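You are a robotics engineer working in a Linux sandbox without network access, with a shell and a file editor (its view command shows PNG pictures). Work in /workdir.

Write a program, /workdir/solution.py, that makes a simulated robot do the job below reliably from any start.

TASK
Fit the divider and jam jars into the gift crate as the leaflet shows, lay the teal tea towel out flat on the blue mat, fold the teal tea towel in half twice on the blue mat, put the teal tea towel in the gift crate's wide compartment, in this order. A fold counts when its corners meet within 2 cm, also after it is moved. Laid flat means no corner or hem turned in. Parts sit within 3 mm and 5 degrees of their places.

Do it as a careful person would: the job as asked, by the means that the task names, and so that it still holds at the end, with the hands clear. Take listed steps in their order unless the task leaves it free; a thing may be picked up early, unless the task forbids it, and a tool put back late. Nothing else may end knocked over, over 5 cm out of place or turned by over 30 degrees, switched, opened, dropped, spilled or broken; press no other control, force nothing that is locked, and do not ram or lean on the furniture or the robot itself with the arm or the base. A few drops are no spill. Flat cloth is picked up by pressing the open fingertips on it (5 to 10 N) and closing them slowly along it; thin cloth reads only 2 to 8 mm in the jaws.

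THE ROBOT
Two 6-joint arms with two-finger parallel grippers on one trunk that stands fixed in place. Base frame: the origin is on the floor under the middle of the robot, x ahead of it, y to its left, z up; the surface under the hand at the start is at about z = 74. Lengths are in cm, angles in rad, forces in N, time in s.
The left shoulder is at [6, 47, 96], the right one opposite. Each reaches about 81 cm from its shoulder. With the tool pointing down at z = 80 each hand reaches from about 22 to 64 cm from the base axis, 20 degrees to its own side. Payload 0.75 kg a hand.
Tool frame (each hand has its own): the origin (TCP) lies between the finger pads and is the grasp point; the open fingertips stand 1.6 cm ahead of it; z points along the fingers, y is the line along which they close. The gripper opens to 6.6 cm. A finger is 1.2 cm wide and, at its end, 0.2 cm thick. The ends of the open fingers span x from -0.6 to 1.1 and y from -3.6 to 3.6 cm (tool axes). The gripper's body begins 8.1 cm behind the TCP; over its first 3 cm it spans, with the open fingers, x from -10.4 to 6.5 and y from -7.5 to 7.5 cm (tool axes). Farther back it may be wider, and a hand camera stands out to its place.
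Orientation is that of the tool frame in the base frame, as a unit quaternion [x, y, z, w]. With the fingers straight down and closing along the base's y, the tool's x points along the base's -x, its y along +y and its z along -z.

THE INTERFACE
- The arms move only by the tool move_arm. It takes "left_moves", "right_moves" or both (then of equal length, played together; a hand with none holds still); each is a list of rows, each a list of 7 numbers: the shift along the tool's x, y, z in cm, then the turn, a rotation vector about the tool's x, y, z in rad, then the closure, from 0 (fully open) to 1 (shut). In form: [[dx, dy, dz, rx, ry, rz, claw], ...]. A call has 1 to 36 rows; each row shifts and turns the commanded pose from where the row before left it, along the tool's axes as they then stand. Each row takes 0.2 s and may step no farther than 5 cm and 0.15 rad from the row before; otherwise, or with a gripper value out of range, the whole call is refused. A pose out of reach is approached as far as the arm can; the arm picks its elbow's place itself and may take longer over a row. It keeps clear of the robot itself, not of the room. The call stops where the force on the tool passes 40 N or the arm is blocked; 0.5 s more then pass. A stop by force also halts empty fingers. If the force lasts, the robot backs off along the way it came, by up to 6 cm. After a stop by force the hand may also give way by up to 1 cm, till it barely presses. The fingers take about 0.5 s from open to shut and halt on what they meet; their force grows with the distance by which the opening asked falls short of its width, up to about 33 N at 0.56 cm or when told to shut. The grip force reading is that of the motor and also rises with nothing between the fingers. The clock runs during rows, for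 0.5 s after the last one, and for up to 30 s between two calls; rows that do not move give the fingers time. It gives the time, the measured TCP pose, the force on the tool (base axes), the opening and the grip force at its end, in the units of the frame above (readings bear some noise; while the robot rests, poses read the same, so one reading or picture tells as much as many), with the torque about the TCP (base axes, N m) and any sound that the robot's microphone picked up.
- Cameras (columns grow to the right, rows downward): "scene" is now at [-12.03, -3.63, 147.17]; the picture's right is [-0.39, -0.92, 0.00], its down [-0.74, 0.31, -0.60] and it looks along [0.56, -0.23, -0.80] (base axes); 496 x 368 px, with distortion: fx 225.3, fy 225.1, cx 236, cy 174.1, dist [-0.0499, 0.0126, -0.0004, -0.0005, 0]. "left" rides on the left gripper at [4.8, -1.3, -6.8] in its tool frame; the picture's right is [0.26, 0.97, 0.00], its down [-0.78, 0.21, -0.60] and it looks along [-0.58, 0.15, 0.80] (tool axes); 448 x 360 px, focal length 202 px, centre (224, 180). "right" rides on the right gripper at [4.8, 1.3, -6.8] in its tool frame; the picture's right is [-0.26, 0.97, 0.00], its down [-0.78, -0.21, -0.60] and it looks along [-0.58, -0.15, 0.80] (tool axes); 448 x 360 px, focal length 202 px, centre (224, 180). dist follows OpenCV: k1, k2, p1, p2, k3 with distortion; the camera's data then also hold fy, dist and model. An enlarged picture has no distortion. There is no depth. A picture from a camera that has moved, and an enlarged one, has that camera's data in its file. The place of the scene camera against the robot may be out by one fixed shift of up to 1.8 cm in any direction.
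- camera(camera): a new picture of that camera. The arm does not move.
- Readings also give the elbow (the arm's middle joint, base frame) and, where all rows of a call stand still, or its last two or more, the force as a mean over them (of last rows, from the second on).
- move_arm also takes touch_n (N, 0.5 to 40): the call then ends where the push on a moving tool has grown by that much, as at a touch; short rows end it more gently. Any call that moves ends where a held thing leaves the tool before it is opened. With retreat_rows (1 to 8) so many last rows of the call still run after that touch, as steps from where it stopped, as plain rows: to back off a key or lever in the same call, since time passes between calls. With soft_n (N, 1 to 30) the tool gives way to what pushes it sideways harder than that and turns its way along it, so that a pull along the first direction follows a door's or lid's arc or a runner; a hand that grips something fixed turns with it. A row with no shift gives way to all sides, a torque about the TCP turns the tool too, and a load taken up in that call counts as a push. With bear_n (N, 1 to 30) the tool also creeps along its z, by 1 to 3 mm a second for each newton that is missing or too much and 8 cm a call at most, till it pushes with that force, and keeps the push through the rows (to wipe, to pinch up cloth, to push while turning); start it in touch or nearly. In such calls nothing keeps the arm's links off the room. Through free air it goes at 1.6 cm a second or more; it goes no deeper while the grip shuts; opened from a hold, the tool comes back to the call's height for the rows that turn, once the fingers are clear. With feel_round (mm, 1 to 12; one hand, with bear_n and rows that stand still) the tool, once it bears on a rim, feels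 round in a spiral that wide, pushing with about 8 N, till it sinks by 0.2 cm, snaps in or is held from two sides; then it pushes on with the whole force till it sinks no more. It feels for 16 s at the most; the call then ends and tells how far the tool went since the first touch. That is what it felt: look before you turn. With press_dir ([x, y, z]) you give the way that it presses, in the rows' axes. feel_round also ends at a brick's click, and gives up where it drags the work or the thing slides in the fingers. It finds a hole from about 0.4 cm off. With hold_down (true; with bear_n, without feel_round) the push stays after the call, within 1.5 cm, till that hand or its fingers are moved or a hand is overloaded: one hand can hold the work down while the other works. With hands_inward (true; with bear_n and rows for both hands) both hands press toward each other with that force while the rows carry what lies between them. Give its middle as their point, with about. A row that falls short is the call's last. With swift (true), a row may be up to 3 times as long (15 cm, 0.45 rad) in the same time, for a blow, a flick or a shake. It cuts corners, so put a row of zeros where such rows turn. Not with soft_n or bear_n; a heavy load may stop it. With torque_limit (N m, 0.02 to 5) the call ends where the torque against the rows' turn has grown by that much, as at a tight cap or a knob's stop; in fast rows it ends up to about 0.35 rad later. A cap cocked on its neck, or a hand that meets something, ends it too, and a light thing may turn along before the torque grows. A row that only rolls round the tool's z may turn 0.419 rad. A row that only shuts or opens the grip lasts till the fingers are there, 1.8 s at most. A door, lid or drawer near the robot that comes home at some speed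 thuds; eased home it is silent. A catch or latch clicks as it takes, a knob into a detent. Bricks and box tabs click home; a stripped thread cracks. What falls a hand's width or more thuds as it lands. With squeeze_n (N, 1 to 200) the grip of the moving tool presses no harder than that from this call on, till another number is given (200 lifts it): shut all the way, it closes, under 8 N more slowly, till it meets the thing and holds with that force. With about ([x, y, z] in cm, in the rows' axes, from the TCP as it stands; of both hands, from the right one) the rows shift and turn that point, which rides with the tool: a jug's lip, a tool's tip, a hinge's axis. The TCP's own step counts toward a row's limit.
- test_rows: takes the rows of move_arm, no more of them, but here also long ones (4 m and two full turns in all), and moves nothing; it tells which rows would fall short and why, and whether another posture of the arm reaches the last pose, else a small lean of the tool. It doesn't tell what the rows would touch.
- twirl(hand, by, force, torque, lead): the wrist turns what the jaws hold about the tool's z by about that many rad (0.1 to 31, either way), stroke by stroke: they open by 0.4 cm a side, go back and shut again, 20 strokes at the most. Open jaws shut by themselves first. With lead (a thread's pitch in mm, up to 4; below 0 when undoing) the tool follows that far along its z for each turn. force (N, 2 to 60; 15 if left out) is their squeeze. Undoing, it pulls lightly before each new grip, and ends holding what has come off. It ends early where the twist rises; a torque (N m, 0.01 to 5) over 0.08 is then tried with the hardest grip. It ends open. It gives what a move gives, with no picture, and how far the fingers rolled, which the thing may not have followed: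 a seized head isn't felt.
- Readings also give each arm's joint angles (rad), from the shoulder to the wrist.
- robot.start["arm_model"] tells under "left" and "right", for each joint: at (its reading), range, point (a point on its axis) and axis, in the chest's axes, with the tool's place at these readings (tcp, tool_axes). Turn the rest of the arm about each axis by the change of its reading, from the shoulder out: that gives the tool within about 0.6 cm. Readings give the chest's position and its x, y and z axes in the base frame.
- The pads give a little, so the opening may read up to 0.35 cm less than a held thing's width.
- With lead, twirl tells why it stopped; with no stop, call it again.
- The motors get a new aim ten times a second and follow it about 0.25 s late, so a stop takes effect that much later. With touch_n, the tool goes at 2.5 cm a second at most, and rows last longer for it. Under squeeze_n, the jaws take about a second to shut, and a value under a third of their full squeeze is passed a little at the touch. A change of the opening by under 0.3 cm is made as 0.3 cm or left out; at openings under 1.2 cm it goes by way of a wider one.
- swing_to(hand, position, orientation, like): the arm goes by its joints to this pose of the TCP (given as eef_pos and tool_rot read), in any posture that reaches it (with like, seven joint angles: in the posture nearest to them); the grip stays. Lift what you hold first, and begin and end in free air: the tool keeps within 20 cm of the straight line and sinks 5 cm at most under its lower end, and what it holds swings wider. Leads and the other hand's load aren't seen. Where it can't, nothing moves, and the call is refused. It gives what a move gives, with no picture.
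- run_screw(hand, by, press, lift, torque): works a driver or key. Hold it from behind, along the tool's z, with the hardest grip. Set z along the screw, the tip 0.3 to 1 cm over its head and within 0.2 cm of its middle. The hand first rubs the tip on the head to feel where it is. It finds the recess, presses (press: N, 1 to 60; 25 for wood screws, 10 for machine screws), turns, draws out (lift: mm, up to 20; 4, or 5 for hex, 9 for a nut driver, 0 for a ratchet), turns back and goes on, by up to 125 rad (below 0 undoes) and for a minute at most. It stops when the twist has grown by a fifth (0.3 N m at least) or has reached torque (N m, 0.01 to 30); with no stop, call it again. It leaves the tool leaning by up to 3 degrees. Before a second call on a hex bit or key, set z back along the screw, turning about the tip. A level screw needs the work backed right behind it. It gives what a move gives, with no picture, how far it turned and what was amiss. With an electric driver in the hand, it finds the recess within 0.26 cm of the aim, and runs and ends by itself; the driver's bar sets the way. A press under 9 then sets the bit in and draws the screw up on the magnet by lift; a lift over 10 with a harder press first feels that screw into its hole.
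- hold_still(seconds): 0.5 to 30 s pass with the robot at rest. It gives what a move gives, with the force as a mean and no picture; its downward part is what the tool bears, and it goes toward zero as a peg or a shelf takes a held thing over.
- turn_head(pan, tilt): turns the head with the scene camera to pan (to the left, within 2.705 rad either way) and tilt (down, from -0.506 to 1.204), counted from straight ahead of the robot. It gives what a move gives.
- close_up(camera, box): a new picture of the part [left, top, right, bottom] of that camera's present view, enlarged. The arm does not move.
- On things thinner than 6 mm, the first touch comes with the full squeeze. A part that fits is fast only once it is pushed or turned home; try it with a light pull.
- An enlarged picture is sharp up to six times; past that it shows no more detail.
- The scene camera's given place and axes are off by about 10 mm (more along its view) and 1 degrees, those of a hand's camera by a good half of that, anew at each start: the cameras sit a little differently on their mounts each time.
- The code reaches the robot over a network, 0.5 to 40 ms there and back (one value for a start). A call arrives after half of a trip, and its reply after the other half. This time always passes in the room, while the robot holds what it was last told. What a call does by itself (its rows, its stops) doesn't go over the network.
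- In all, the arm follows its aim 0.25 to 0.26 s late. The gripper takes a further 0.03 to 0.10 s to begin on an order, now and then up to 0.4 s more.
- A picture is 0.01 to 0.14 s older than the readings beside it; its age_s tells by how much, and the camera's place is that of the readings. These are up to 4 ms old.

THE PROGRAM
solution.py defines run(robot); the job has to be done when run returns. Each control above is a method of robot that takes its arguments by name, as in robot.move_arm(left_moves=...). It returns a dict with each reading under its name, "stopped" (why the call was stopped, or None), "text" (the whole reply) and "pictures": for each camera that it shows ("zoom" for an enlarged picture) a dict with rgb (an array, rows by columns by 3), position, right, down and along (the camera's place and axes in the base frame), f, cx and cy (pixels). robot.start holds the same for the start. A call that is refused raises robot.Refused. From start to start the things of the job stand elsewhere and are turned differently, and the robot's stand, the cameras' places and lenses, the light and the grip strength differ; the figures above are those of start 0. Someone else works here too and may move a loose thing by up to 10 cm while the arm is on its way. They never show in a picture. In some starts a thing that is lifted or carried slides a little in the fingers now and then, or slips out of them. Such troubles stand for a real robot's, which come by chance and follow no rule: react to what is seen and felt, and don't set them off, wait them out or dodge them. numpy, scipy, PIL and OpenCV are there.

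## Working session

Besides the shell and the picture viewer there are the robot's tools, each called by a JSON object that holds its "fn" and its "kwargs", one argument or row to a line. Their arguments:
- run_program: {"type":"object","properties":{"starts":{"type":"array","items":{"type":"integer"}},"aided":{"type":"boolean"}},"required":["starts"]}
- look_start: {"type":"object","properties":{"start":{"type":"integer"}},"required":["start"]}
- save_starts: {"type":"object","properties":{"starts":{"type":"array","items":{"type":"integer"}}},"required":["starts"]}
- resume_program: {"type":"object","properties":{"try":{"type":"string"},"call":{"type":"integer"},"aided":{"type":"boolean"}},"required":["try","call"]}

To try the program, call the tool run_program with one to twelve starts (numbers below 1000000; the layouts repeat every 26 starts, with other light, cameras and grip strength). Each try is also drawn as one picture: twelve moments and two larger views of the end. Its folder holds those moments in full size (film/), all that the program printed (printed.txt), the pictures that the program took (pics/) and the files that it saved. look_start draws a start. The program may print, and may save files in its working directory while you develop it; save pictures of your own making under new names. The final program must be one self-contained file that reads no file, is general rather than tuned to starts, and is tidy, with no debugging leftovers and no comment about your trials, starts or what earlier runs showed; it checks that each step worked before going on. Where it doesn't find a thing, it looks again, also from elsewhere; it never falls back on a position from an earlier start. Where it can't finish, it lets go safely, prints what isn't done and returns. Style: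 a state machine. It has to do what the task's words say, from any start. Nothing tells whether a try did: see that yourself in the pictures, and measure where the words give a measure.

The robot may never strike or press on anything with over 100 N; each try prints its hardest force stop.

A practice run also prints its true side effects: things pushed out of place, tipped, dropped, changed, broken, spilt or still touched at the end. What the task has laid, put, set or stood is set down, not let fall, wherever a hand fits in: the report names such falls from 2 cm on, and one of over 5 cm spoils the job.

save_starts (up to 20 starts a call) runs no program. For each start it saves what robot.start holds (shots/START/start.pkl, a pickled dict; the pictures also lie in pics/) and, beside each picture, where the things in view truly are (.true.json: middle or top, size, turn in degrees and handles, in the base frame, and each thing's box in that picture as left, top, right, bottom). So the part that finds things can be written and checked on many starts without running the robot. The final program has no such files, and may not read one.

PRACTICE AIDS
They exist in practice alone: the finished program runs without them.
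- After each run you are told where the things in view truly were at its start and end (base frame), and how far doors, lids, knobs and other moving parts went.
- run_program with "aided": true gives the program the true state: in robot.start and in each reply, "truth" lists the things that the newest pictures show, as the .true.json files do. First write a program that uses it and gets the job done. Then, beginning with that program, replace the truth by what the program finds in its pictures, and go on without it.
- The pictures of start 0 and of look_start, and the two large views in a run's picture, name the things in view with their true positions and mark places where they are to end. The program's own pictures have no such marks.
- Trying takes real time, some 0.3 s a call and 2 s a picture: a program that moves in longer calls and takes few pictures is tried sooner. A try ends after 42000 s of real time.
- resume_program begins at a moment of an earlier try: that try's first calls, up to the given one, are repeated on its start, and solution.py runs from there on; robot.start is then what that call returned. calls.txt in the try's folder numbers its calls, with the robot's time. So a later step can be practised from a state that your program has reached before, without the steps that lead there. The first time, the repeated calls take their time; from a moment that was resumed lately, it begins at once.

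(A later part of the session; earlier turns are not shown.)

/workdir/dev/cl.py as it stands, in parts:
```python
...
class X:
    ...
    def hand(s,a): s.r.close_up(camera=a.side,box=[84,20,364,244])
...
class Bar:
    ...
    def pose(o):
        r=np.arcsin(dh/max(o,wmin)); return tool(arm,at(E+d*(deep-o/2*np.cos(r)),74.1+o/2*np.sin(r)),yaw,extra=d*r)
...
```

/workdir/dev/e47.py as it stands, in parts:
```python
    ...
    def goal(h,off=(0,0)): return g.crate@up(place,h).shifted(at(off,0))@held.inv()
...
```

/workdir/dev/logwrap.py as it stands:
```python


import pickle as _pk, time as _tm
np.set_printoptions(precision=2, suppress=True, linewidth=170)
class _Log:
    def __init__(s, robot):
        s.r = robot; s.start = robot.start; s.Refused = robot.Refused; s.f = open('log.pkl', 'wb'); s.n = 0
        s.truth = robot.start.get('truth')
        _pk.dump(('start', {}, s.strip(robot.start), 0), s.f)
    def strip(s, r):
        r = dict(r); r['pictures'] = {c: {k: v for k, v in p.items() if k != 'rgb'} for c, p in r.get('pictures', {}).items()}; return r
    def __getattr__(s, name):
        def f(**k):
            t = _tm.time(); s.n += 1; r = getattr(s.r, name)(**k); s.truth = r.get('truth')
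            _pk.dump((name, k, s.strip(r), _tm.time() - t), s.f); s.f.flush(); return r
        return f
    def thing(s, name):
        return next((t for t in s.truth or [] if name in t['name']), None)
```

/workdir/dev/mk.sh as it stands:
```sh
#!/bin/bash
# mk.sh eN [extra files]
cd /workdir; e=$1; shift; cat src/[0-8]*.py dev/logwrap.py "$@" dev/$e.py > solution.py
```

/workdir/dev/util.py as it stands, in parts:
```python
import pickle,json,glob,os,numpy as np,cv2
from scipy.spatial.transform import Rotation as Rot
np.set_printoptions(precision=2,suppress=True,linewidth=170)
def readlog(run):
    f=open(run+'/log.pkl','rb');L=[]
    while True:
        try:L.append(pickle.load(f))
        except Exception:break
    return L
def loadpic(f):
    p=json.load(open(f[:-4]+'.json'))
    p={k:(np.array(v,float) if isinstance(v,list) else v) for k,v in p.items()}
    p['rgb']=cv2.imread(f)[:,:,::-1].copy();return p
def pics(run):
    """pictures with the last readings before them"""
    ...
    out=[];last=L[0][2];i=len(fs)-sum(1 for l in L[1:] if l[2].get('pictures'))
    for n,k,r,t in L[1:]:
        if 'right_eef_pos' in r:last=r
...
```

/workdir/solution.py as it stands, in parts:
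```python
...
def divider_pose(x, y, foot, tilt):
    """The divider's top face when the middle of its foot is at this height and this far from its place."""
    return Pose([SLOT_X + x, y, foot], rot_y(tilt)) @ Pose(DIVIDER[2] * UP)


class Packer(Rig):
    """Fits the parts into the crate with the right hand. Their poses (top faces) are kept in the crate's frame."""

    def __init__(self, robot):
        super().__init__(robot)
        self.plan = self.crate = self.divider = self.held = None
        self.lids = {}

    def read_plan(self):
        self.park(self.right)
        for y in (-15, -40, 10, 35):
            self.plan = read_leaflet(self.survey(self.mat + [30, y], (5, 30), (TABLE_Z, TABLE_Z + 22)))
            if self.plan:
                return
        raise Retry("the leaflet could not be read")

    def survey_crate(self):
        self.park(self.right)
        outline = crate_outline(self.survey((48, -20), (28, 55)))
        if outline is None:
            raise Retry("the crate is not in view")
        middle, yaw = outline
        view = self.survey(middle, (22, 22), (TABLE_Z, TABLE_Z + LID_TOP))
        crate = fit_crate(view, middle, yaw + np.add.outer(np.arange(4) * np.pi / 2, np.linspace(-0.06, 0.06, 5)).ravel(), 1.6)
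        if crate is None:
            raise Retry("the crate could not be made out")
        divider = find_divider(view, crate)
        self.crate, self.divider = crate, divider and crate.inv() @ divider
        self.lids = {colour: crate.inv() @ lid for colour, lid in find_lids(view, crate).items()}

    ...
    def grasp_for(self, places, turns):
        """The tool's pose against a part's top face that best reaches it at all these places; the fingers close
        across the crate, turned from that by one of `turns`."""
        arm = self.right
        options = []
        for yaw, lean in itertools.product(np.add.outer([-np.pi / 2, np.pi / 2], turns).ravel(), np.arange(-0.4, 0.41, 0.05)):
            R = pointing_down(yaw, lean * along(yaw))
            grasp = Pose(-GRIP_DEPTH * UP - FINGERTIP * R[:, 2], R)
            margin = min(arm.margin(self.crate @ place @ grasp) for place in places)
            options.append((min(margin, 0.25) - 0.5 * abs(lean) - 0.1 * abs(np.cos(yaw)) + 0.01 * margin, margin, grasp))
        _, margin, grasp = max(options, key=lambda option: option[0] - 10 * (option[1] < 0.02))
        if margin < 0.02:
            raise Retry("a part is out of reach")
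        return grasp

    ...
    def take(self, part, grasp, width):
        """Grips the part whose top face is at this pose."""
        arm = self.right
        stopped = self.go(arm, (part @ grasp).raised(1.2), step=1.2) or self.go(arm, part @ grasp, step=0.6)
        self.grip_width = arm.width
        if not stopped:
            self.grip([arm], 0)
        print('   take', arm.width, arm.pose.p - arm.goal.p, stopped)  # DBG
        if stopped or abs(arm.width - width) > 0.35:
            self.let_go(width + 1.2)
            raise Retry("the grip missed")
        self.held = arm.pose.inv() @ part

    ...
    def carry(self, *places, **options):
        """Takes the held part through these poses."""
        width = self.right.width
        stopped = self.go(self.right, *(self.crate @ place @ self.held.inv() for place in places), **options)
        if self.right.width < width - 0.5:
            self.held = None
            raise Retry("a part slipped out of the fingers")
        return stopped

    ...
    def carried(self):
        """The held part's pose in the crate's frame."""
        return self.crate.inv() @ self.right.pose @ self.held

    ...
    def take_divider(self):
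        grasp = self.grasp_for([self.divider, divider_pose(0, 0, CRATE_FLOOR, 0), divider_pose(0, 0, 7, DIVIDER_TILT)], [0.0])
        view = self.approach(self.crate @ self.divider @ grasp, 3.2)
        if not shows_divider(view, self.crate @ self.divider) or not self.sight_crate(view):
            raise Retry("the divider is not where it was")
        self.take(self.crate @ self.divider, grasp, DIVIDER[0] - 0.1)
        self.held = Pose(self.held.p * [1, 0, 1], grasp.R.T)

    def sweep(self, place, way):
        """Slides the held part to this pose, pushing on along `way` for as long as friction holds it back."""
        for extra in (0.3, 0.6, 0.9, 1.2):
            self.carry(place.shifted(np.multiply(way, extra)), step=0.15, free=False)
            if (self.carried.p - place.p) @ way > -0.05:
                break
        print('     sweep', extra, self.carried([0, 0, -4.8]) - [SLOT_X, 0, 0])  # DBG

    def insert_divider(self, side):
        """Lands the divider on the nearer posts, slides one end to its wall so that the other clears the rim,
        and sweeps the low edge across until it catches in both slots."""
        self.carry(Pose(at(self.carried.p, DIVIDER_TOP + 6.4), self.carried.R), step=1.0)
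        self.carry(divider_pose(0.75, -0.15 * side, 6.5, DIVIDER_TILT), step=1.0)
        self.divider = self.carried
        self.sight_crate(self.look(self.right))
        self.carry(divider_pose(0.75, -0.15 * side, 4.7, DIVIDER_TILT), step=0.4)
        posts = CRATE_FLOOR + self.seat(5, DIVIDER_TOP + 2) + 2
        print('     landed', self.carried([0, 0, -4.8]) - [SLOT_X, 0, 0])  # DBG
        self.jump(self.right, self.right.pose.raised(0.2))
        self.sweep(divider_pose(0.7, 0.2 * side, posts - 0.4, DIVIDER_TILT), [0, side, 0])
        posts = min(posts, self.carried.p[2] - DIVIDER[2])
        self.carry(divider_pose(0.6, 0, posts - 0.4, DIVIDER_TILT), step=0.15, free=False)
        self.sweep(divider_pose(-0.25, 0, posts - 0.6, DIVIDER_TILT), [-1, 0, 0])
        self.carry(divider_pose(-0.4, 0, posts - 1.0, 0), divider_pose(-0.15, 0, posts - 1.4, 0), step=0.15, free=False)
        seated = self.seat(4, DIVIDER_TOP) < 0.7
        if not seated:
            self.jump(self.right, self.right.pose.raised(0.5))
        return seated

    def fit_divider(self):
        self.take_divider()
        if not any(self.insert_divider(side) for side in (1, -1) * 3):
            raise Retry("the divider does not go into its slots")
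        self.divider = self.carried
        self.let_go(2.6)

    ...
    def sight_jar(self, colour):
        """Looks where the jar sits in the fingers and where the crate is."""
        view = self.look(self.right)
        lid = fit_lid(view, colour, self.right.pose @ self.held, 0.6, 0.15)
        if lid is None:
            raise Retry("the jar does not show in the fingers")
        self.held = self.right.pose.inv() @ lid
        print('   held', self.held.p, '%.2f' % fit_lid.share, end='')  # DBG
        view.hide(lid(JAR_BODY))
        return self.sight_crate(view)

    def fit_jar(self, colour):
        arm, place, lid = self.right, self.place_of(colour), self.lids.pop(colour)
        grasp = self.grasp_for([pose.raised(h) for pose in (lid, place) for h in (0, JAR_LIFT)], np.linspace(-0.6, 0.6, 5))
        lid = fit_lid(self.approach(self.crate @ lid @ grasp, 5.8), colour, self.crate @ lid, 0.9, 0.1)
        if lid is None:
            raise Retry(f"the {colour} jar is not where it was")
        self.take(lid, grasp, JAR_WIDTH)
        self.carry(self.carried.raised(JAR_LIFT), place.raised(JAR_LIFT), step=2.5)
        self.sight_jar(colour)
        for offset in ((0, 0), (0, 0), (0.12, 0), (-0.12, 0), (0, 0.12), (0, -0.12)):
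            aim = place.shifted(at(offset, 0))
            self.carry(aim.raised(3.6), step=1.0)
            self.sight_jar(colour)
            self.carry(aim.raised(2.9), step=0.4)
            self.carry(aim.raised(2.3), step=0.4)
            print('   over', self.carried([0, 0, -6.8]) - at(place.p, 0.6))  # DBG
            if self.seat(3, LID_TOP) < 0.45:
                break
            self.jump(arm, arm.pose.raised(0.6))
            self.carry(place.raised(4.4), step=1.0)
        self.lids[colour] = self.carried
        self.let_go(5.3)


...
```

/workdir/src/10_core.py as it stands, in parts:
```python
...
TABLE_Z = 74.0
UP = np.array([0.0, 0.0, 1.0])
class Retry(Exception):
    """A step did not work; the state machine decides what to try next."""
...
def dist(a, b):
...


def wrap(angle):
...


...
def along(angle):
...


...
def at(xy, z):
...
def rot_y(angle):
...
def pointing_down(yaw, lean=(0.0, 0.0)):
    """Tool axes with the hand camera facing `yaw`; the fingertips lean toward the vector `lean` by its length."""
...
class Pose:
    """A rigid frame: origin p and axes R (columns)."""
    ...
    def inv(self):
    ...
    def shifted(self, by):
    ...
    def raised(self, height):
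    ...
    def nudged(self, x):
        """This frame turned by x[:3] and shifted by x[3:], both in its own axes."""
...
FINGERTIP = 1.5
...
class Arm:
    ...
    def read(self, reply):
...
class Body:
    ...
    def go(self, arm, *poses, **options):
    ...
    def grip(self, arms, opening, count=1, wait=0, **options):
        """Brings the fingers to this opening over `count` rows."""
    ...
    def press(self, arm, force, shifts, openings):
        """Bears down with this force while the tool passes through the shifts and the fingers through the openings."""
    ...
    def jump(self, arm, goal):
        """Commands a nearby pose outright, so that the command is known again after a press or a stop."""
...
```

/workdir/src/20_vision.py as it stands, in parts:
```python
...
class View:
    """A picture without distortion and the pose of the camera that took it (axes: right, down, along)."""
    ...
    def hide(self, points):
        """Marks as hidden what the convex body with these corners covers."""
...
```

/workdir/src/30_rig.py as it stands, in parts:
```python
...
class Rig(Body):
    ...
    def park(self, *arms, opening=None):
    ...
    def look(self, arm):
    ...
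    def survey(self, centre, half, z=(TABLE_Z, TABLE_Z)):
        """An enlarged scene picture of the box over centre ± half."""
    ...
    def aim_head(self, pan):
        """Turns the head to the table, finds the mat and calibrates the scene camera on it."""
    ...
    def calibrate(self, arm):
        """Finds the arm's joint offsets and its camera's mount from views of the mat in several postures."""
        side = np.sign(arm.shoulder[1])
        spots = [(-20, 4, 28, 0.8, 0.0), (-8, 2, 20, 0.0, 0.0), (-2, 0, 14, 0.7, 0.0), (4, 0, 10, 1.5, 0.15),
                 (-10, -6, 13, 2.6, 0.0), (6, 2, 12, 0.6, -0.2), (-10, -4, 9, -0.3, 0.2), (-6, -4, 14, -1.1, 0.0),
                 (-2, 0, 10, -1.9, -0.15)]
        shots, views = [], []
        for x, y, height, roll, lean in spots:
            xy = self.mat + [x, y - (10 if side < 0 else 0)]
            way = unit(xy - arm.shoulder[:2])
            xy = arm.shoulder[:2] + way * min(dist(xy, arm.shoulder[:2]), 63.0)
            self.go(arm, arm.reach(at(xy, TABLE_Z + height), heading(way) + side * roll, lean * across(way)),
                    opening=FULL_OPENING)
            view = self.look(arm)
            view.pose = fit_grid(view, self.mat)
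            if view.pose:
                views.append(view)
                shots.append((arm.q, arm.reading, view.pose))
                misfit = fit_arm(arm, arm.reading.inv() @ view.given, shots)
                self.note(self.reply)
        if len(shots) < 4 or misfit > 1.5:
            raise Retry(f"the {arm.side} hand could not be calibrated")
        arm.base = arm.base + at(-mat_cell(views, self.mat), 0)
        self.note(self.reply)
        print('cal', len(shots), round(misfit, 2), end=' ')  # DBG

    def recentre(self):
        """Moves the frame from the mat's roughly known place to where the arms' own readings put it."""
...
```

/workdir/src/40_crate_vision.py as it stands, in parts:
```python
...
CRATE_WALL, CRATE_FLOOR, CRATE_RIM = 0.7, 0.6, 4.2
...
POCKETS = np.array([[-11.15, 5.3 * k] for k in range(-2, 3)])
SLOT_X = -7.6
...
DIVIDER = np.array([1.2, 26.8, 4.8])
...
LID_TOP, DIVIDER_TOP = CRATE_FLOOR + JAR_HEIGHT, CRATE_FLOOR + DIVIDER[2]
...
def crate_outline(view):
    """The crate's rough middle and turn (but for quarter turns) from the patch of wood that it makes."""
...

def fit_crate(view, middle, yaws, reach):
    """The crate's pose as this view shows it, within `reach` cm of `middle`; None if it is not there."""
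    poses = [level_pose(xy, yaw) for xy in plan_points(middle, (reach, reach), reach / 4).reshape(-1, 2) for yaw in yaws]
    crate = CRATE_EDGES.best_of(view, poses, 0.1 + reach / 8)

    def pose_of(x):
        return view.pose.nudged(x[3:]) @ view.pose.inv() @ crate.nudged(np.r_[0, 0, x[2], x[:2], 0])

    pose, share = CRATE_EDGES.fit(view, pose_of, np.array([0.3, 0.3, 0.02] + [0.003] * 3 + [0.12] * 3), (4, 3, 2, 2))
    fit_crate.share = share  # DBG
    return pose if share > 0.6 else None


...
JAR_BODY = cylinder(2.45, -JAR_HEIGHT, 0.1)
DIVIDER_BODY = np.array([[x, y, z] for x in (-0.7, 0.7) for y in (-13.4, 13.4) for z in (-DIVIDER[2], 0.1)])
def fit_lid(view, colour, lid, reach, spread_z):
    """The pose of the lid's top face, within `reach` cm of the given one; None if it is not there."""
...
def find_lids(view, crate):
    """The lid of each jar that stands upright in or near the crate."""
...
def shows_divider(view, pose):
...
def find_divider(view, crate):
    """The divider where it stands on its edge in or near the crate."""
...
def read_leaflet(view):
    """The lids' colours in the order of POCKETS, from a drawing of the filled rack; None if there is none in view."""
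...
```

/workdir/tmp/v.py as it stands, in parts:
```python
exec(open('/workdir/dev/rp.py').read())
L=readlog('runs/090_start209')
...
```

```bash
cd /workdir; cat > src/50_packer.py <<'E'


# ---------------------------------------------------------------- divider and jars

GRIP_DEPTH = 1.5
JAR_WIDTH, JAR_LIFT = 4.3, 8.0
DIVIDER_TILT = -0.15


def divider_pose(x, y, foot, tilt):
    """The divider's top face when the middle of its foot is at this height and this far from its place."""
    return Pose([SLOT_X + x, y, foot], rot_y(tilt)) @ Pose(DIVIDER[2] * UP)


class Packer(Rig):
    """Fits the parts into the crate with the right hand. Their poses (top faces) are kept in the crate's frame."""

    def __init__(self, robot):
        super().__init__(robot)
        self.plan = self.crate = self.divider = self.held = self.origin = None
        self.lids, self.divider_fitted = {}, False

    # -- looking

    def read_plan(self):
        self.park(self.right)
        for y in (-15, -40, 10, 35):
            self.plan = read_leaflet(self.survey(self.mat + [30, y], (5, 30), (TABLE_Z, TABLE_Z + 22)))
            if self.plan:
                return
        raise Retry("the leaflet could not be read")

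    def survey_crate(self):
        self.park(self.right)
        outline = crate_outline(self.survey((48, -20), (28, 55)))
        if outline is None:
            raise Retry("the crate is not in view")
        middle, yaw = outline
        yaws = yaw + np.arange(4) * np.pi / 2
        if self.crate:
            yaws = yaws[np.abs(wrap(yaws - self.crate.yaw)) < np.pi / 4]
        view = self.survey(middle, (22, 22), (TABLE_Z, TABLE_Z + LID_TOP))
        crate = fit_crate(view, middle, np.add.outer(yaws, np.linspace(-0.06, 0.06, 5)).ravel(), 1.6, 0.35)
        if crate is None:
            raise Retry("the crate could not be made out")
        lids = find_lids(view, crate)
        divider = crate @ self.divider if self.divider_fitted else find_divider(view, crate)
        self.crate, self.divider = crate, divider and crate.inv() @ divider
        self.lids = {colour: crate.inv() @ lid for colour, lid in lids.items()}
        if not self.sight_crate(view):
            self.crate = None
            raise Retry("the crate could not be made out")
        self.lids = {colour: self.crate.inv() @ lid for colour, lid in lids.items()}

    def sight_crate(self, view):
        """Corrects the crate's pose from a picture; one from the hand makes it right for the arm's present posture."""
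        for lid in self.lids.values():
            view.hide((self.crate @ lid)(JAR_BODY))
        if self.divider:
            view.hide((self.crate @ self.divider)(DIVIDER_BODY))
        crate = fit_crate(view, self.crate.p[:2], self.crate.yaw + np.array([-0.015, 0, 0.015]), 0.8, 0.6)
        dbg('crate', '%.2f' % fit_crate.share, crate and crate.p - self.crate.p, keep=fit_crate.share < 0.7 and (view, self.crate))  # DBG
        self.crate = crate or self.crate
        return crate is not None

    def place_of(self, colour):
        return Pose(at(POCKETS[self.plan.index(colour)], LID_TOP))

    def loose_jars(self):
        """The jars that are not in their pockets, the one nearest to the rack first; those not seen come last."""
        loose = [c for c in self.plan if c not in self.lids or dist(self.lids[c].p, self.place_of(c).p) > 0.8]
        return sorted(loose, key=lambda c: self.lids[c].p[0] if c in self.lids else np.inf)

    # -- holding

    def grasp_for(self, places, turns):
        """The tool's pose against a part's top face that best reaches it at all these places; the fingers close
        across the crate, turned from that by one of `turns`."""
        options = []
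        for yaw, lean in itertools.product(np.add.outer([-np.pi / 2, np.pi / 2], turns).ravel(), np.arange(-0.4, 0.41, 0.05)):
            R = pointing_down(yaw, lean * along(yaw))
            grasp = Pose(-GRIP_DEPTH * UP - FINGERTIP * R[:, 2], R)
            margin = min(self.right.margin(self.crate @ place @ grasp) for place in places)
            options.append((min(margin, 0.25) - 0.5 * abs(lean) - 0.1 * abs(np.cos(yaw)) + 0.01 * margin, margin, grasp))
        _, margin, grasp = max(options, key=lambda option: option[0] - 10 * (option[1] < 0.02))
        if margin < 0.02:
            raise Retry("a part is out of reach")
        return grasp

    def approach(self, pose, opening):
        self.go(self.right, pose.raised(12), pose.raised(4), opening=opening)
        return self.look(self.right)

    def take(self, part, grasp, width):
        """Grips the part whose top face is at this pose."""
        arm = self.right
        stopped = self.go(arm, (part @ grasp).raised(1.2), step=1.2) or self.go(arm, part @ grasp, step=0.6)
        if not stopped:
            self.grip([arm], 0)
        dbg('take', arm.width, arm.pose.p - arm.goal.p, stopped)  # DBG
        if stopped or abs(arm.width - width) > 0.35:
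            self.let_go(width + 1.2)
            raise Retry("the grip missed")
        self.held, self.origin = arm.pose.inv() @ part, self.crate.inv() @ part

    @property
    def carried(self):
        """The held part's pose in the crate's frame."""
        return self.crate.inv() @ self.right.pose @ self.held

    def check_hold(self):
        if self.right.width < 0.5:
            dbg('SLIP', self.carried.p)  # DBG
            self.held = None
            raise Retry("a part slipped out of the fingers")

    def carry(self, *places, **options):
        """Takes the held part through these poses."""
        self.go(self.right, *(self.crate @ place @ self.held.inv() for place in places), **options)
        self.check_hold()

    def lift(self, top):
        self.carry(Pose(at(self.carried.p, top), self.carried.R), step=1.2)

    def sweep(self, place, way):
        """Slides the held part to this pose, pushing on along `way` for as long as friction holds it back."""
        for extra in (0.3, 0.6, 0.9, 1.2):
            self.carry(place.shifted(np.multiply(way, extra)), step=0.15, free=False)
            if (self.carried.p - place.p) @ way > -0.05:
                break
        dbg('sweep', extra, self.carried([0, 0, -4.8]) - [SLOT_X, 0, 0])  # DBG

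    def seat(self, force, lowest):
        """Presses the held part down for as long as it sinks, or to about `lowest`; gives its top's height."""
        for _ in range(8):
            before = self.carried.p[2]
            self.press(self.right, force, np.zeros((8, 3)), [0] * 8)
            self.check_hold()
            if self.carried.p[2] > before - 0.1 or self.carried.p[2] < lowest:
                break
        return self.carried.p[2]

    def ease_off(self, height):
        self.jump(self.right, self.right.pose.raised(height))

    def let_go(self, opening):
        self.grip([self.right], opening, count=3, wait=1)
        self.held = None
        self.ease_off(0.8)
        self.go(self.right, self.right.pose.raised(6), step=1.5)

    def put_back(self):
        """Sets the held part down where it was taken from; the divider goes in askew, to clear the walls."""
        place = self.origin.nudged([0, 0, 0.2 * (self.right.width < 2), 0, 0, 0])
        self.lift(place.p[2] + JAR_LIFT)
        self.carry(place.raised(JAR_LIFT), place.raised(1), step=1.5)
        self.seat(4, place.p[2] - 0.2)
        self.let_go(self.right.width + 1.2)

    # -- the divider

    def insert_divider(self, side):
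        """Lands the divider on the nearer posts, slides one end to its wall so that the other clears the rim,
        and sweeps the low edge across until it catches in both slots."""
        self.lift(DIVIDER_TOP + 6.4)
        self.carry(divider_pose(0.75, -0.15 * side, 6.5, DIVIDER_TILT), step=1.0)
        self.divider = self.carried
        self.sight_crate(self.look(self.right))
        self.carry(divider_pose(0.75, -0.15 * side, 4.7, DIVIDER_TILT), step=0.4)
        posts = self.seat(5, DIVIDER_TOP + 2) - DIVIDER[2]
        dbg('landed', self.carried([0, 0, -4.8]) - [SLOT_X, 0, 0])  # DBG
        self.ease_off(0.2)
        self.sweep(divider_pose(0.7, 0.2 * side, posts - 0.4, DIVIDER_TILT), [0, side, 0])
        posts = min(posts, self.carried.p[2] - DIVIDER[2])
        self.carry(divider_pose(0.6, 0, posts - 0.4, DIVIDER_TILT), step=0.15, free=False)
        self.sweep(divider_pose(-0.25, 0, posts - 0.6, DIVIDER_TILT), [-1, 0, 0])
        self.carry(divider_pose(-0.4, 0, posts - 1.0, 0), divider_pose(-0.15, 0, posts - 1.4, 0), step=0.15, free=False)
        seated = self.seat(5, DIVIDER_TOP - 0.3) < DIVIDER_TOP + 0.7
        dbg('seated', seated, self.carried.p)  # DBG
        if not seated:
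            self.ease_off(0.5)
        return seated

    def fit_divider(self):
        grasp = self.grasp_for([self.divider, divider_pose(0, 0, CRATE_FLOOR, 0), divider_pose(0, 0, 7, DIVIDER_TILT)], [0.0])
        view = self.approach(self.crate @ self.divider @ grasp, 3.2)
        if not shows_divider(view, self.crate @ self.divider) or not self.sight_crate(view):
            raise Retry("the divider is not where it was")
        self.take(self.crate @ self.divider, grasp, DIVIDER[0] - 0.1)
        self.held = Pose(self.held.p * [1, 0, 1], grasp.R.T)
        if not any(self.insert_divider(side) for side in (1, -1) * 2):
            raise Retry("the divider does not go into its slots")
        self.let_go(2.6)

    # -- the jars

    def sight_jar(self, colour):
        """Looks where the jar sits in the fingers and where the crate is."""
        view = self.look(self.right)
        lid = fit_lid(view, colour, self.right.pose @ self.held, 0.6, 0.15)
        dbg('held', lid and (self.right.pose.inv() @ lid).p, '%.2f' % fit_lid.share, keep=lid is None and (view, self.crate))  # DBG
        if lid is None:
            raise Retry("the jar does not show in the fingers")
        self.held = self.right.pose.inv() @ lid
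        view.hide(lid(JAR_BODY))
        return self.sight_crate(view)

    def insert_jar(self, colour, aim):
        """Lowers the jar onto its pocket and presses lightly; if it stays on the rim it is lifted again."""
        self.carry(aim.raised(3.6), step=1.0)
        self.sight_jar(colour)
        self.carry(aim.raised(2.8), step=0.4)
        self.carry(aim.raised(1.7), step=0.3, free=False)
        dbg('over', self.carried([0, 0, -6.8]) - at(self.place_of(colour).p, 0.6))  # DBG
        seated = self.seat(3, LID_TOP) < LID_TOP + 0.6
        if not seated:
            self.ease_off(0.6)
            self.lift(LID_TOP + 4.4)
        dbg('jar', seated)  # DBG
        return seated

    def fit_jar(self, colour):
        place, lid = self.place_of(colour), self.lids.pop(colour)
        grasp = self.grasp_for([pose.raised(h) for pose in (lid, place) for h in (0, JAR_LIFT)], np.linspace(-0.6, 0.6, 5))
        lid = fit_lid(self.approach(self.crate @ lid @ grasp, 5.8), colour, self.crate @ lid, 0.9, 0.1)
        if lid is None:
            raise Retry(f"the {colour} jar is not where it was")
        self.take(lid, grasp, JAR_WIDTH)
        self.lift(LID_TOP + JAR_LIFT)
        self.carry(place.raised(JAR_LIFT), step=2.5)
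        self.sight_jar(colour)
        offsets = [(0, 0), (0, 0), (0.14, 0), (-0.14, 0), (0, 0.14), (0, -0.14)]
        if not any(self.insert_jar(colour, place.shifted(at(offset, 0))) for offset in offsets):
            raise Retry(f"the {colour} jar does not go into its pocket")
        self.lids[colour] = place
        self.let_go(5.3)
E
python3 - <<'E'
s=open('/workdir/src/40_crate_vision.py').read()
s=s.replace('''def fit_crate(view, middle, yaws, reach):
    """The crate's pose as this view shows it, within `reach` cm of `middle`; None if it is not there."""''','''def fit_crate(view, middle, yaws, reach, least):
    """The crate's pose within `reach` cm of `middle`; None if less than the share `least` of its edges shows."""''').replace("return pose if share > 0.6 else None","return pose if share > least else None")
open('/workdir/src/40_crate_vision.py','w').write(s)
s=open('/workdir/dev/logwrap.py').read()
s+='''
def pack(v): return dict(rgb=v.rgb.astype(np.uint8),f=v.f,cx=v.centre[0],cy=v.centre[1],position=v.pose.p,right=v.pose.R[:,0],down=v.pose.R[:,1],along=v.pose.R[:,2],clear=v.clear>0)
_dbg=open('dbg.txt','w'); _keep=open('keep.pkl','wb')
def dbg(*a,keep=None):
    print(*a,file=_dbg,flush=True)
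    if keep: _pk.dump((' '.join(map(str,a)),[pack(k) if isinstance(k,View) else (k.p,k.R) if isinstance(k,Pose) else k for k in keep]),_keep); _keep.flush()
'''
open('/workdir/dev/logwrap.py','w').write(s)
s=open('/workdir/dev/rp.py').read()
s+='''
def dbg(*a,keep=None): print(*a)
def kept(run):
    f=open(run+'/keep.pkl','rb'); out=[]
    while 1:
        try: tag,items=pickle.load(f)
        except EOFError: return out
        def un(k):
            if isinstance(k,dict) and 'rgb' in k: v=View(k); v.clear=k['clear'].astype(np.float32); return v
            return Pose(*k) if isinstance(k,tuple) and len(k)==2 and np.shape(k[1])==(3,3) else k
        out.append((tag,[un(k) for k in items]))
'''
open('/workdir/dev/rp.py','w').write(s)
E
sed -i "s/print('cal', len(shots), round(misfit, 2), end=' ')/dbg('cal', len(shots), round(misfit, 2))/" src/30_rig.py
cat > dev/e51.py <<'E'
def run(robot):
    r=_Log(robot); g=Packer(r); g.park(opening=6.6); g.aim_head(-0.05)
    for a in g.arms: g.calibrate(a); g.park(a)
    g.recentre(); g.read_plan(); dbg(g.plan)
    for k in range(8):
        try:
            g.survey_crate(); dbg('SURVEY',r.n,g.divider and (g.divider.p,g.divider.yaw),{c:l.p[:2] for c,l in g.lids.items()})
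            if not g.divider_fitted:
                if not g.divider: print('no divider'); break
                g.divider_fitted=abs(g.divider.p[0]-SLOT_X)<.4 and abs(g.divider.yaw)<.03
            if not g.divider_fitted: g.fit_divider(); continue
            todo=g.loose_jars()
            if not todo: print('DONE',r.n); break
            if todo[0] not in g.lids: print('missing',todo); break
            for c in todo:
                if c in g.lids: dbg(c); g.fit_jar(c)
        except Retry as e:
            print('RETRY',r.n,e); dbg('RETRY',r.n,e)
            if g.held: g.put_back()
E
bash dev/mk.sh e51
```

```text
(no output)
```

{"fn": "run_program", "kwargs": {
  "starts": [1,2,3,4,5,209]
}}

```text
start 1: the program ran to its end; ended at 259 s after 174 calls; force stops 0; side effects: none; picture: runs/091_start1/film.png
truly, at the start (base frame, cm): crate divider middle [37.8, -46.5, 77.0], turned -14.0 degrees; strawberry jam jar middle [50.3, -44.9, 78.0], turned -14.0 degrees; quince jam jar middle [45.0, -39.2, 78.0], turned -14.0 degrees; gooseberry jam jar middle [48.2, -53.7, 78.0], turned -14.0 degrees; rhubarb jam jar middle [40.8, -56.3, 78.0], turned -14.0 degrees; blackberry jam jar middle [42.9, -47.8, 78.0], turned -14.0 degrees; teal tea towel middle [44.0, 20.8, 75.5], its own corners [[54.7, 6.0, 74.1], [65.0, 19.7, 74.1], [24.6, 19.6, 74.1], [32.3, 9.9, 74.1]], 37% lying open; blue mat top [45.0, -7.0, 74.0], turned -90.0 degrees; gift crate's wide compartment top [43.7, -47.9, 74.6], turned -14.0 degrees; gift crate middle [40.2, -47.1, 76.1], turned -14.0 degrees
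truly, at the end (base frame, cm): crate divider middle [32.7, -45.3, 77.0], turned -14.0 degrees; strawberry jam jar middle [26.6, -54.6, 78.0], turned -14.0 degrees; quince jam jar middle [27.9, -49.6, 78.0], turned -14.0 degrees; gooseberry jam jar middle [29.1, -44.5, 78.0], turned -13.0 degrees; rhubarb jam jar middle [30.5, -39.4, 78.0], turned -13.0 degrees; blackberry jam jar middle [31.8, -34.0, 78.0], turned -14.0 degrees; teal tea towel middle [44.0, 20.8, 75.5], its own corners [[54.7, 6.0, 74.1], [65.0, 19.7, 74.1], [24.6, 19.6, 74.1], [32.3, 9.9, 74.1]], 37% lying open; blue mat top [45.0, -7.0, 74.0], turned -90.0 degrees; gift crate's wide compartment top [43.5, -47.9, 74.6], turned -14.0 degrees; gift crate middle [40.0, -47.0, 76.1], turned -14.0 degrees
DONE 174

start 2: the program ran to its end; ended at 452 s after 334 calls; force stops 0; side effects: none; picture: runs/091_start2/film.png
truly, at the start (base frame, cm): crate divider middle [50.6, -40.5, 77.0], turned -5.0 degrees; strawberry jam jar middle [62.7, -37.0, 78.0], turned -5.0 degrees; quince jam jar middle [56.6, -32.2, 78.0], turned -5.0 degrees; gooseberry jam jar middle [62.0, -45.9, 78.0], turned -5.0 degrees; rhubarb jam jar middle [55.2, -49.7, 78.0], turned -5.0 degrees; blackberry jam jar middle [55.9, -40.9, 78.0], turned -5.0 degrees; teal tea towel middle [47.5, 28.4, 75.5], its own corners [[52.0, 10.7, 74.1], [66.6, 19.8, 74.1], [28.9, 34.3, 74.1], [33.5, 22.2, 74.1]], 37% lying open; blue mat top [45.0, 3.0, 74.0], turned -90.0 degrees; gift crate's wide compartment top [56.7, -41.0, 74.6], turned -5.0 degrees; gift crate middle [53.1, -40.7, 76.1], turned -5.0 degrees
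truly, at the end (base frame, cm): crate divider middle [45.6, -40.7, 77.0], turned -4.0 degrees; strawberry jam jar middle [41.3, -51.0, 78.0], turned -11.0 degrees; quince jam jar middle [41.5, -45.8, 78.0], turned -4.0 degrees; gooseberry jam jar middle [41.9, -40.5, 78.0], turned -5.0 degrees; rhubarb jam jar middle [42.4, -35.2, 78.0], turned -4.0 degrees; blackberry jam jar middle [42.7, -29.9, 78.0], turned 0.0 degrees; teal tea towel middle [47.5, 28.4, 75.5], its own corners [[52.0, 10.7, 74.1], [66.6, 19.8, 74.1], [28.9, 34.3, 74.1], [33.5, 22.2, 74.1]], 37% lying open; blue mat top [45.0, 3.0, 74.0], turned -90.0 degrees; gift crate's wide compartment top [56.7, -41.4, 74.6], turned -4.0 degrees; gift crate middle [53.1, -41.2, 76.1], turned -4.0 degrees
RETRY 122 a part slipped out of the fingers
RETRY 211 the jar does not show in the fingers
RETRY 243 a part slipped out of the fingers
RETRY 296 the green jar does not go into its pocket
DONE 334

start 3: the program ran to its end; ended at 233 s after 168 calls; force stops 0; side effects: none; picture: runs/091_start3/film.png
truly, at the start (base frame, cm): crate divider middle [41.2, -50.1, 77.0], turned 91.0 degrees; strawberry jam jar middle [36.6, -38.4, 78.0], turned 91.0 degrees; quince jam jar middle [32.4, -44.9, 78.0], turned 91.0 degrees; gooseberry jam jar middle [45.6, -38.2, 78.0], turned 91.0 degrees; rhubarb jam jar middle [50.0, -44.7, 78.0], turned 91.0 degrees; blackberry jam jar middle [41.2, -44.8, 78.0], turned 91.0 degrees; teal tea towel middle [44.6, 17.2, 75.5], its own corners [[54.7, 1.9, 74.1], [65.5, 15.2, 74.1], [25.1, 16.7, 74.1], [33.4, 6.8, 74.1]], 37% lying open; blue mat top [45.0, -7.0, 74.0], turned -90.0 degrees; gift crate middle [41.2, -47.6, 76.1], turned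 91.0 degrees; jam gift leaflet middle [75.8, -32.7, 87.3], turned -92.0 degrees
truly, at the end (base frame, cm): crate divider middle [41.2, -55.4, 77.0], turned 91.0 degrees; strawberry jam jar middle [52.0, -58.9, 78.0], turned 91.0 degrees; quince jam jar middle [46.6, -58.8, 78.0], turned 91.0 degrees; gooseberry jam jar middle [41.3, -58.9, 78.0], turned 91.0 degrees; rhubarb jam jar middle [35.9, -58.9, 78.0], turned 91.0 degrees; blackberry jam jar middle [30.7, -59.1, 78.0], turned 91.0 degrees; teal tea towel middle [44.6, 17.2, 75.5], its own corners [[54.7, 1.9, 74.1], [65.5, 15.2, 74.1], [25.1, 16.7, 74.1], [33.4, 6.8, 74.1]], 37% lying open; blue mat top [45.0, -7.0, 74.0], turned -90.0 degrees; gift crate's wide compartment top [41.1, -44.3, 74.6], turned 91.0 degrees; gift crate middle [41.2, -47.8, 76.1], turned 91.0 degrees
missing ['pink']

start 4: the program ran to its end; ended at 382 s after 292 calls; force stops 0; side effects: none; picture: runs/091_start4/film.png
truly, at the start (base frame, cm): crate divider middle [43.0, -48.0, 77.0], turned -90.0 degrees; strawberry jam jar middle [47.5, -59.8, 78.0], turned -90.0 degrees; quince jam jar middle [51.8, -53.3, 78.0], turned -90.0 degrees; gooseberry jam jar middle [38.5, -59.8, 78.0], turned -90.0 degrees; rhubarb jam jar middle [34.2, -53.3, 78.0], turned -90.0 degrees; blackberry jam jar middle [43.0, -53.3, 78.0], turned -90.0 degrees; teal tea towel middle [46.3, 22.7, 75.5], its own corners [[56.2, 7.4, 74.1], [67.2, 20.7, 74.1], [26.8, 22.4, 74.1], [35.0, 12.3, 74.1]], 37% lying open; blue mat top [45.0, -7.0, 74.0], turned -90.0 degrees; gift crate's wide compartment top [43.0, -54.1, 74.6], turned -90.0 degrees; gift crate middle [43.0, -50.5, 76.1], turned -90.0 degrees
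truly, at the end (base frame, cm): crate divider middle [42.8, -42.3, 77.0], turned -90.0 degrees; strawberry jam jar middle [32.3, -38.8, 78.0], turned -90.0 degrees; quince jam jar middle [37.4, -38.7, 78.0], turned -85.0 degrees; gooseberry jam jar middle [42.9, -38.8, 78.0], turned -90.0 degrees; rhubarb jam jar middle [48.1, -38.8, 78.0], turned -89.0 degrees; blackberry jam jar middle [53.4, -38.8, 78.0], turned -91.0 degrees; teal tea towel middle [46.3, 22.7, 75.5], its own corners [[56.2, 7.4, 74.1], [67.2, 20.7, 74.1], [26.8, 22.4, 74.1], [35.0, 12.3, 74.1]], 37% lying open; blue mat top [45.0, -7.0, 74.0], turned -90.0 degrees; gift crate's wide compartment top [42.8, -53.4, 74.6], turned -90.0 degrees; gift crate middle [42.8, -49.8, 76.1], turned -90.0 degrees
RETRY 123 the pink jar does not go into its pocket
RETRY 141 a part slipped out of the fingers
RETRY 194 the yellow jar does not go into its pocket
DONE 292

start 5: the program ran to its end; ended at 239 s after 163 calls; force stops 0; side effects: none; picture: runs/091_start5/film.png
truly, at the start (base frame, cm): crate divider middle [48.3, -49.6, 77.0], turned -99.0 degrees; strawberry jam jar middle [50.9, -62.0, 78.0], turned -99.0 degrees; quince jam jar middle [56.1, -56.3, 78.0], turned -99.0 degrees; gooseberry jam jar middle [42.0, -60.6, 78.0], turned -99.0 degrees; rhubarb jam jar middle [38.8, -53.5, 78.0], turned -99.0 degrees; blackberry jam jar middle [47.5, -54.9, 78.0], turned -99.0 degrees; teal tea towel middle [44.6, 22.6, 75.5], its own corners [[52.3, 6.1, 74.1], [65.0, 17.6, 74.1], [25.3, 25.0, 74.1], [32.0, 13.9, 74.1]], 37% lying open; blue mat top [45.0, -7.0, 74.0], turned -90.0 degrees; gift crate's wide compartment top [47.3, -55.6, 74.6], turned -99.0 degrees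; gift crate middle [47.9, -52.1, 76.1], turned -99.0 degrees
truly, at the end (base frame, cm): crate divider middle [49.0, -44.4, 77.0], turned -99.0 degrees; strawberry jam jar middle [39.2, -39.3, 78.0], turned -99.0 degrees; quince jam jar middle [44.3, -40.1, 78.0], turned -99.0 degrees; gooseberry jam jar middle [49.6, -40.9, 78.0], turned -99.0 degrees; rhubarb jam jar middle [54.8, -41.6, 78.0], turned -99.0 degrees; blackberry jam jar middle [60.2, -42.4, 78.0], turned -99.0 degrees; teal tea towel middle [44.6, 22.6, 75.5], its own corners [[52.3, 6.1, 74.1], [65.0, 17.6, 74.1], [25.3, 25.0, 74.1], [32.0, 13.9, 74.1]], 37% lying open; blue mat top [45.0, -7.0, 74.0], turned -90.0 degrees; gift crate's wide compartment top [47.4, -55.4, 74.6], turned -99.0 degrees; gift crate middle [47.9, -51.8, 76.1], turned -99.0 degrees
DONE 163

start 209: the program ran to its end; ended at 271 s after 187 calls; force stops 0; side effects: none; picture: runs/091_start209/film.png
truly, at the start (base frame, cm): crate divider middle [37.8, -46.5, 77.0], turned -14.0 degrees; strawberry jam jar middle [50.3, -44.9, 78.0], turned -14.0 degrees; quince jam jar middle [45.0, -39.2, 78.0], turned -14.0 degrees; gooseberry jam jar middle [48.2, -53.7, 78.0], turned -14.0 degrees; rhubarb jam jar middle [40.8, -56.3, 78.0], turned -14.0 degrees; blackberry jam jar middle [42.9, -47.8, 78.0], turned -14.0 degrees; teal tea towel middle [44.0, 20.8, 75.5], its own corners [[54.7, 6.0, 74.1], [65.0, 19.7, 74.1], [24.6, 19.6, 74.1], [32.3, 9.9, 74.1]], 37% lying open; blue mat top [45.0, -7.0, 74.0], turned -90.0 degrees; gift crate's wide compartment top [43.7, -47.9, 74.6], turned -14.0 degrees; gift crate middle [40.2, -47.1, 76.1], turned -14.0 degrees
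truly, at the end (base frame, cm): crate divider middle [32.6, -45.3, 77.0], turned -14.0 degrees; strawberry jam jar middle [26.5, -54.6, 78.0], turned -10.0 degrees; quince jam jar middle [27.9, -49.6, 78.0], turned -14.0 degrees; gooseberry jam jar middle [29.0, -44.5, 78.0], turned -13.0 degrees; rhubarb jam jar middle [30.4, -39.2, 78.0], turned -13.0 degrees; blackberry jam jar middle [31.7, -34.0, 78.0], turned -14.0 degrees; teal tea towel middle [44.0, 20.8, 75.5], its own corners [[54.7, 6.0, 74.1], [65.0, 19.7, 74.1], [24.6, 19.6, 74.1], [32.3, 9.9, 74.1]], 37% lying open; blue mat top [45.0, -7.0, 74.0], turned -90.0 degrees; gift crate's wide compartment top [43.4, -47.9, 74.6], turned -14.0 degrees; gift crate middle [39.9, -47.0, 76.1], turned -14.0 degrees
DONE 187
```

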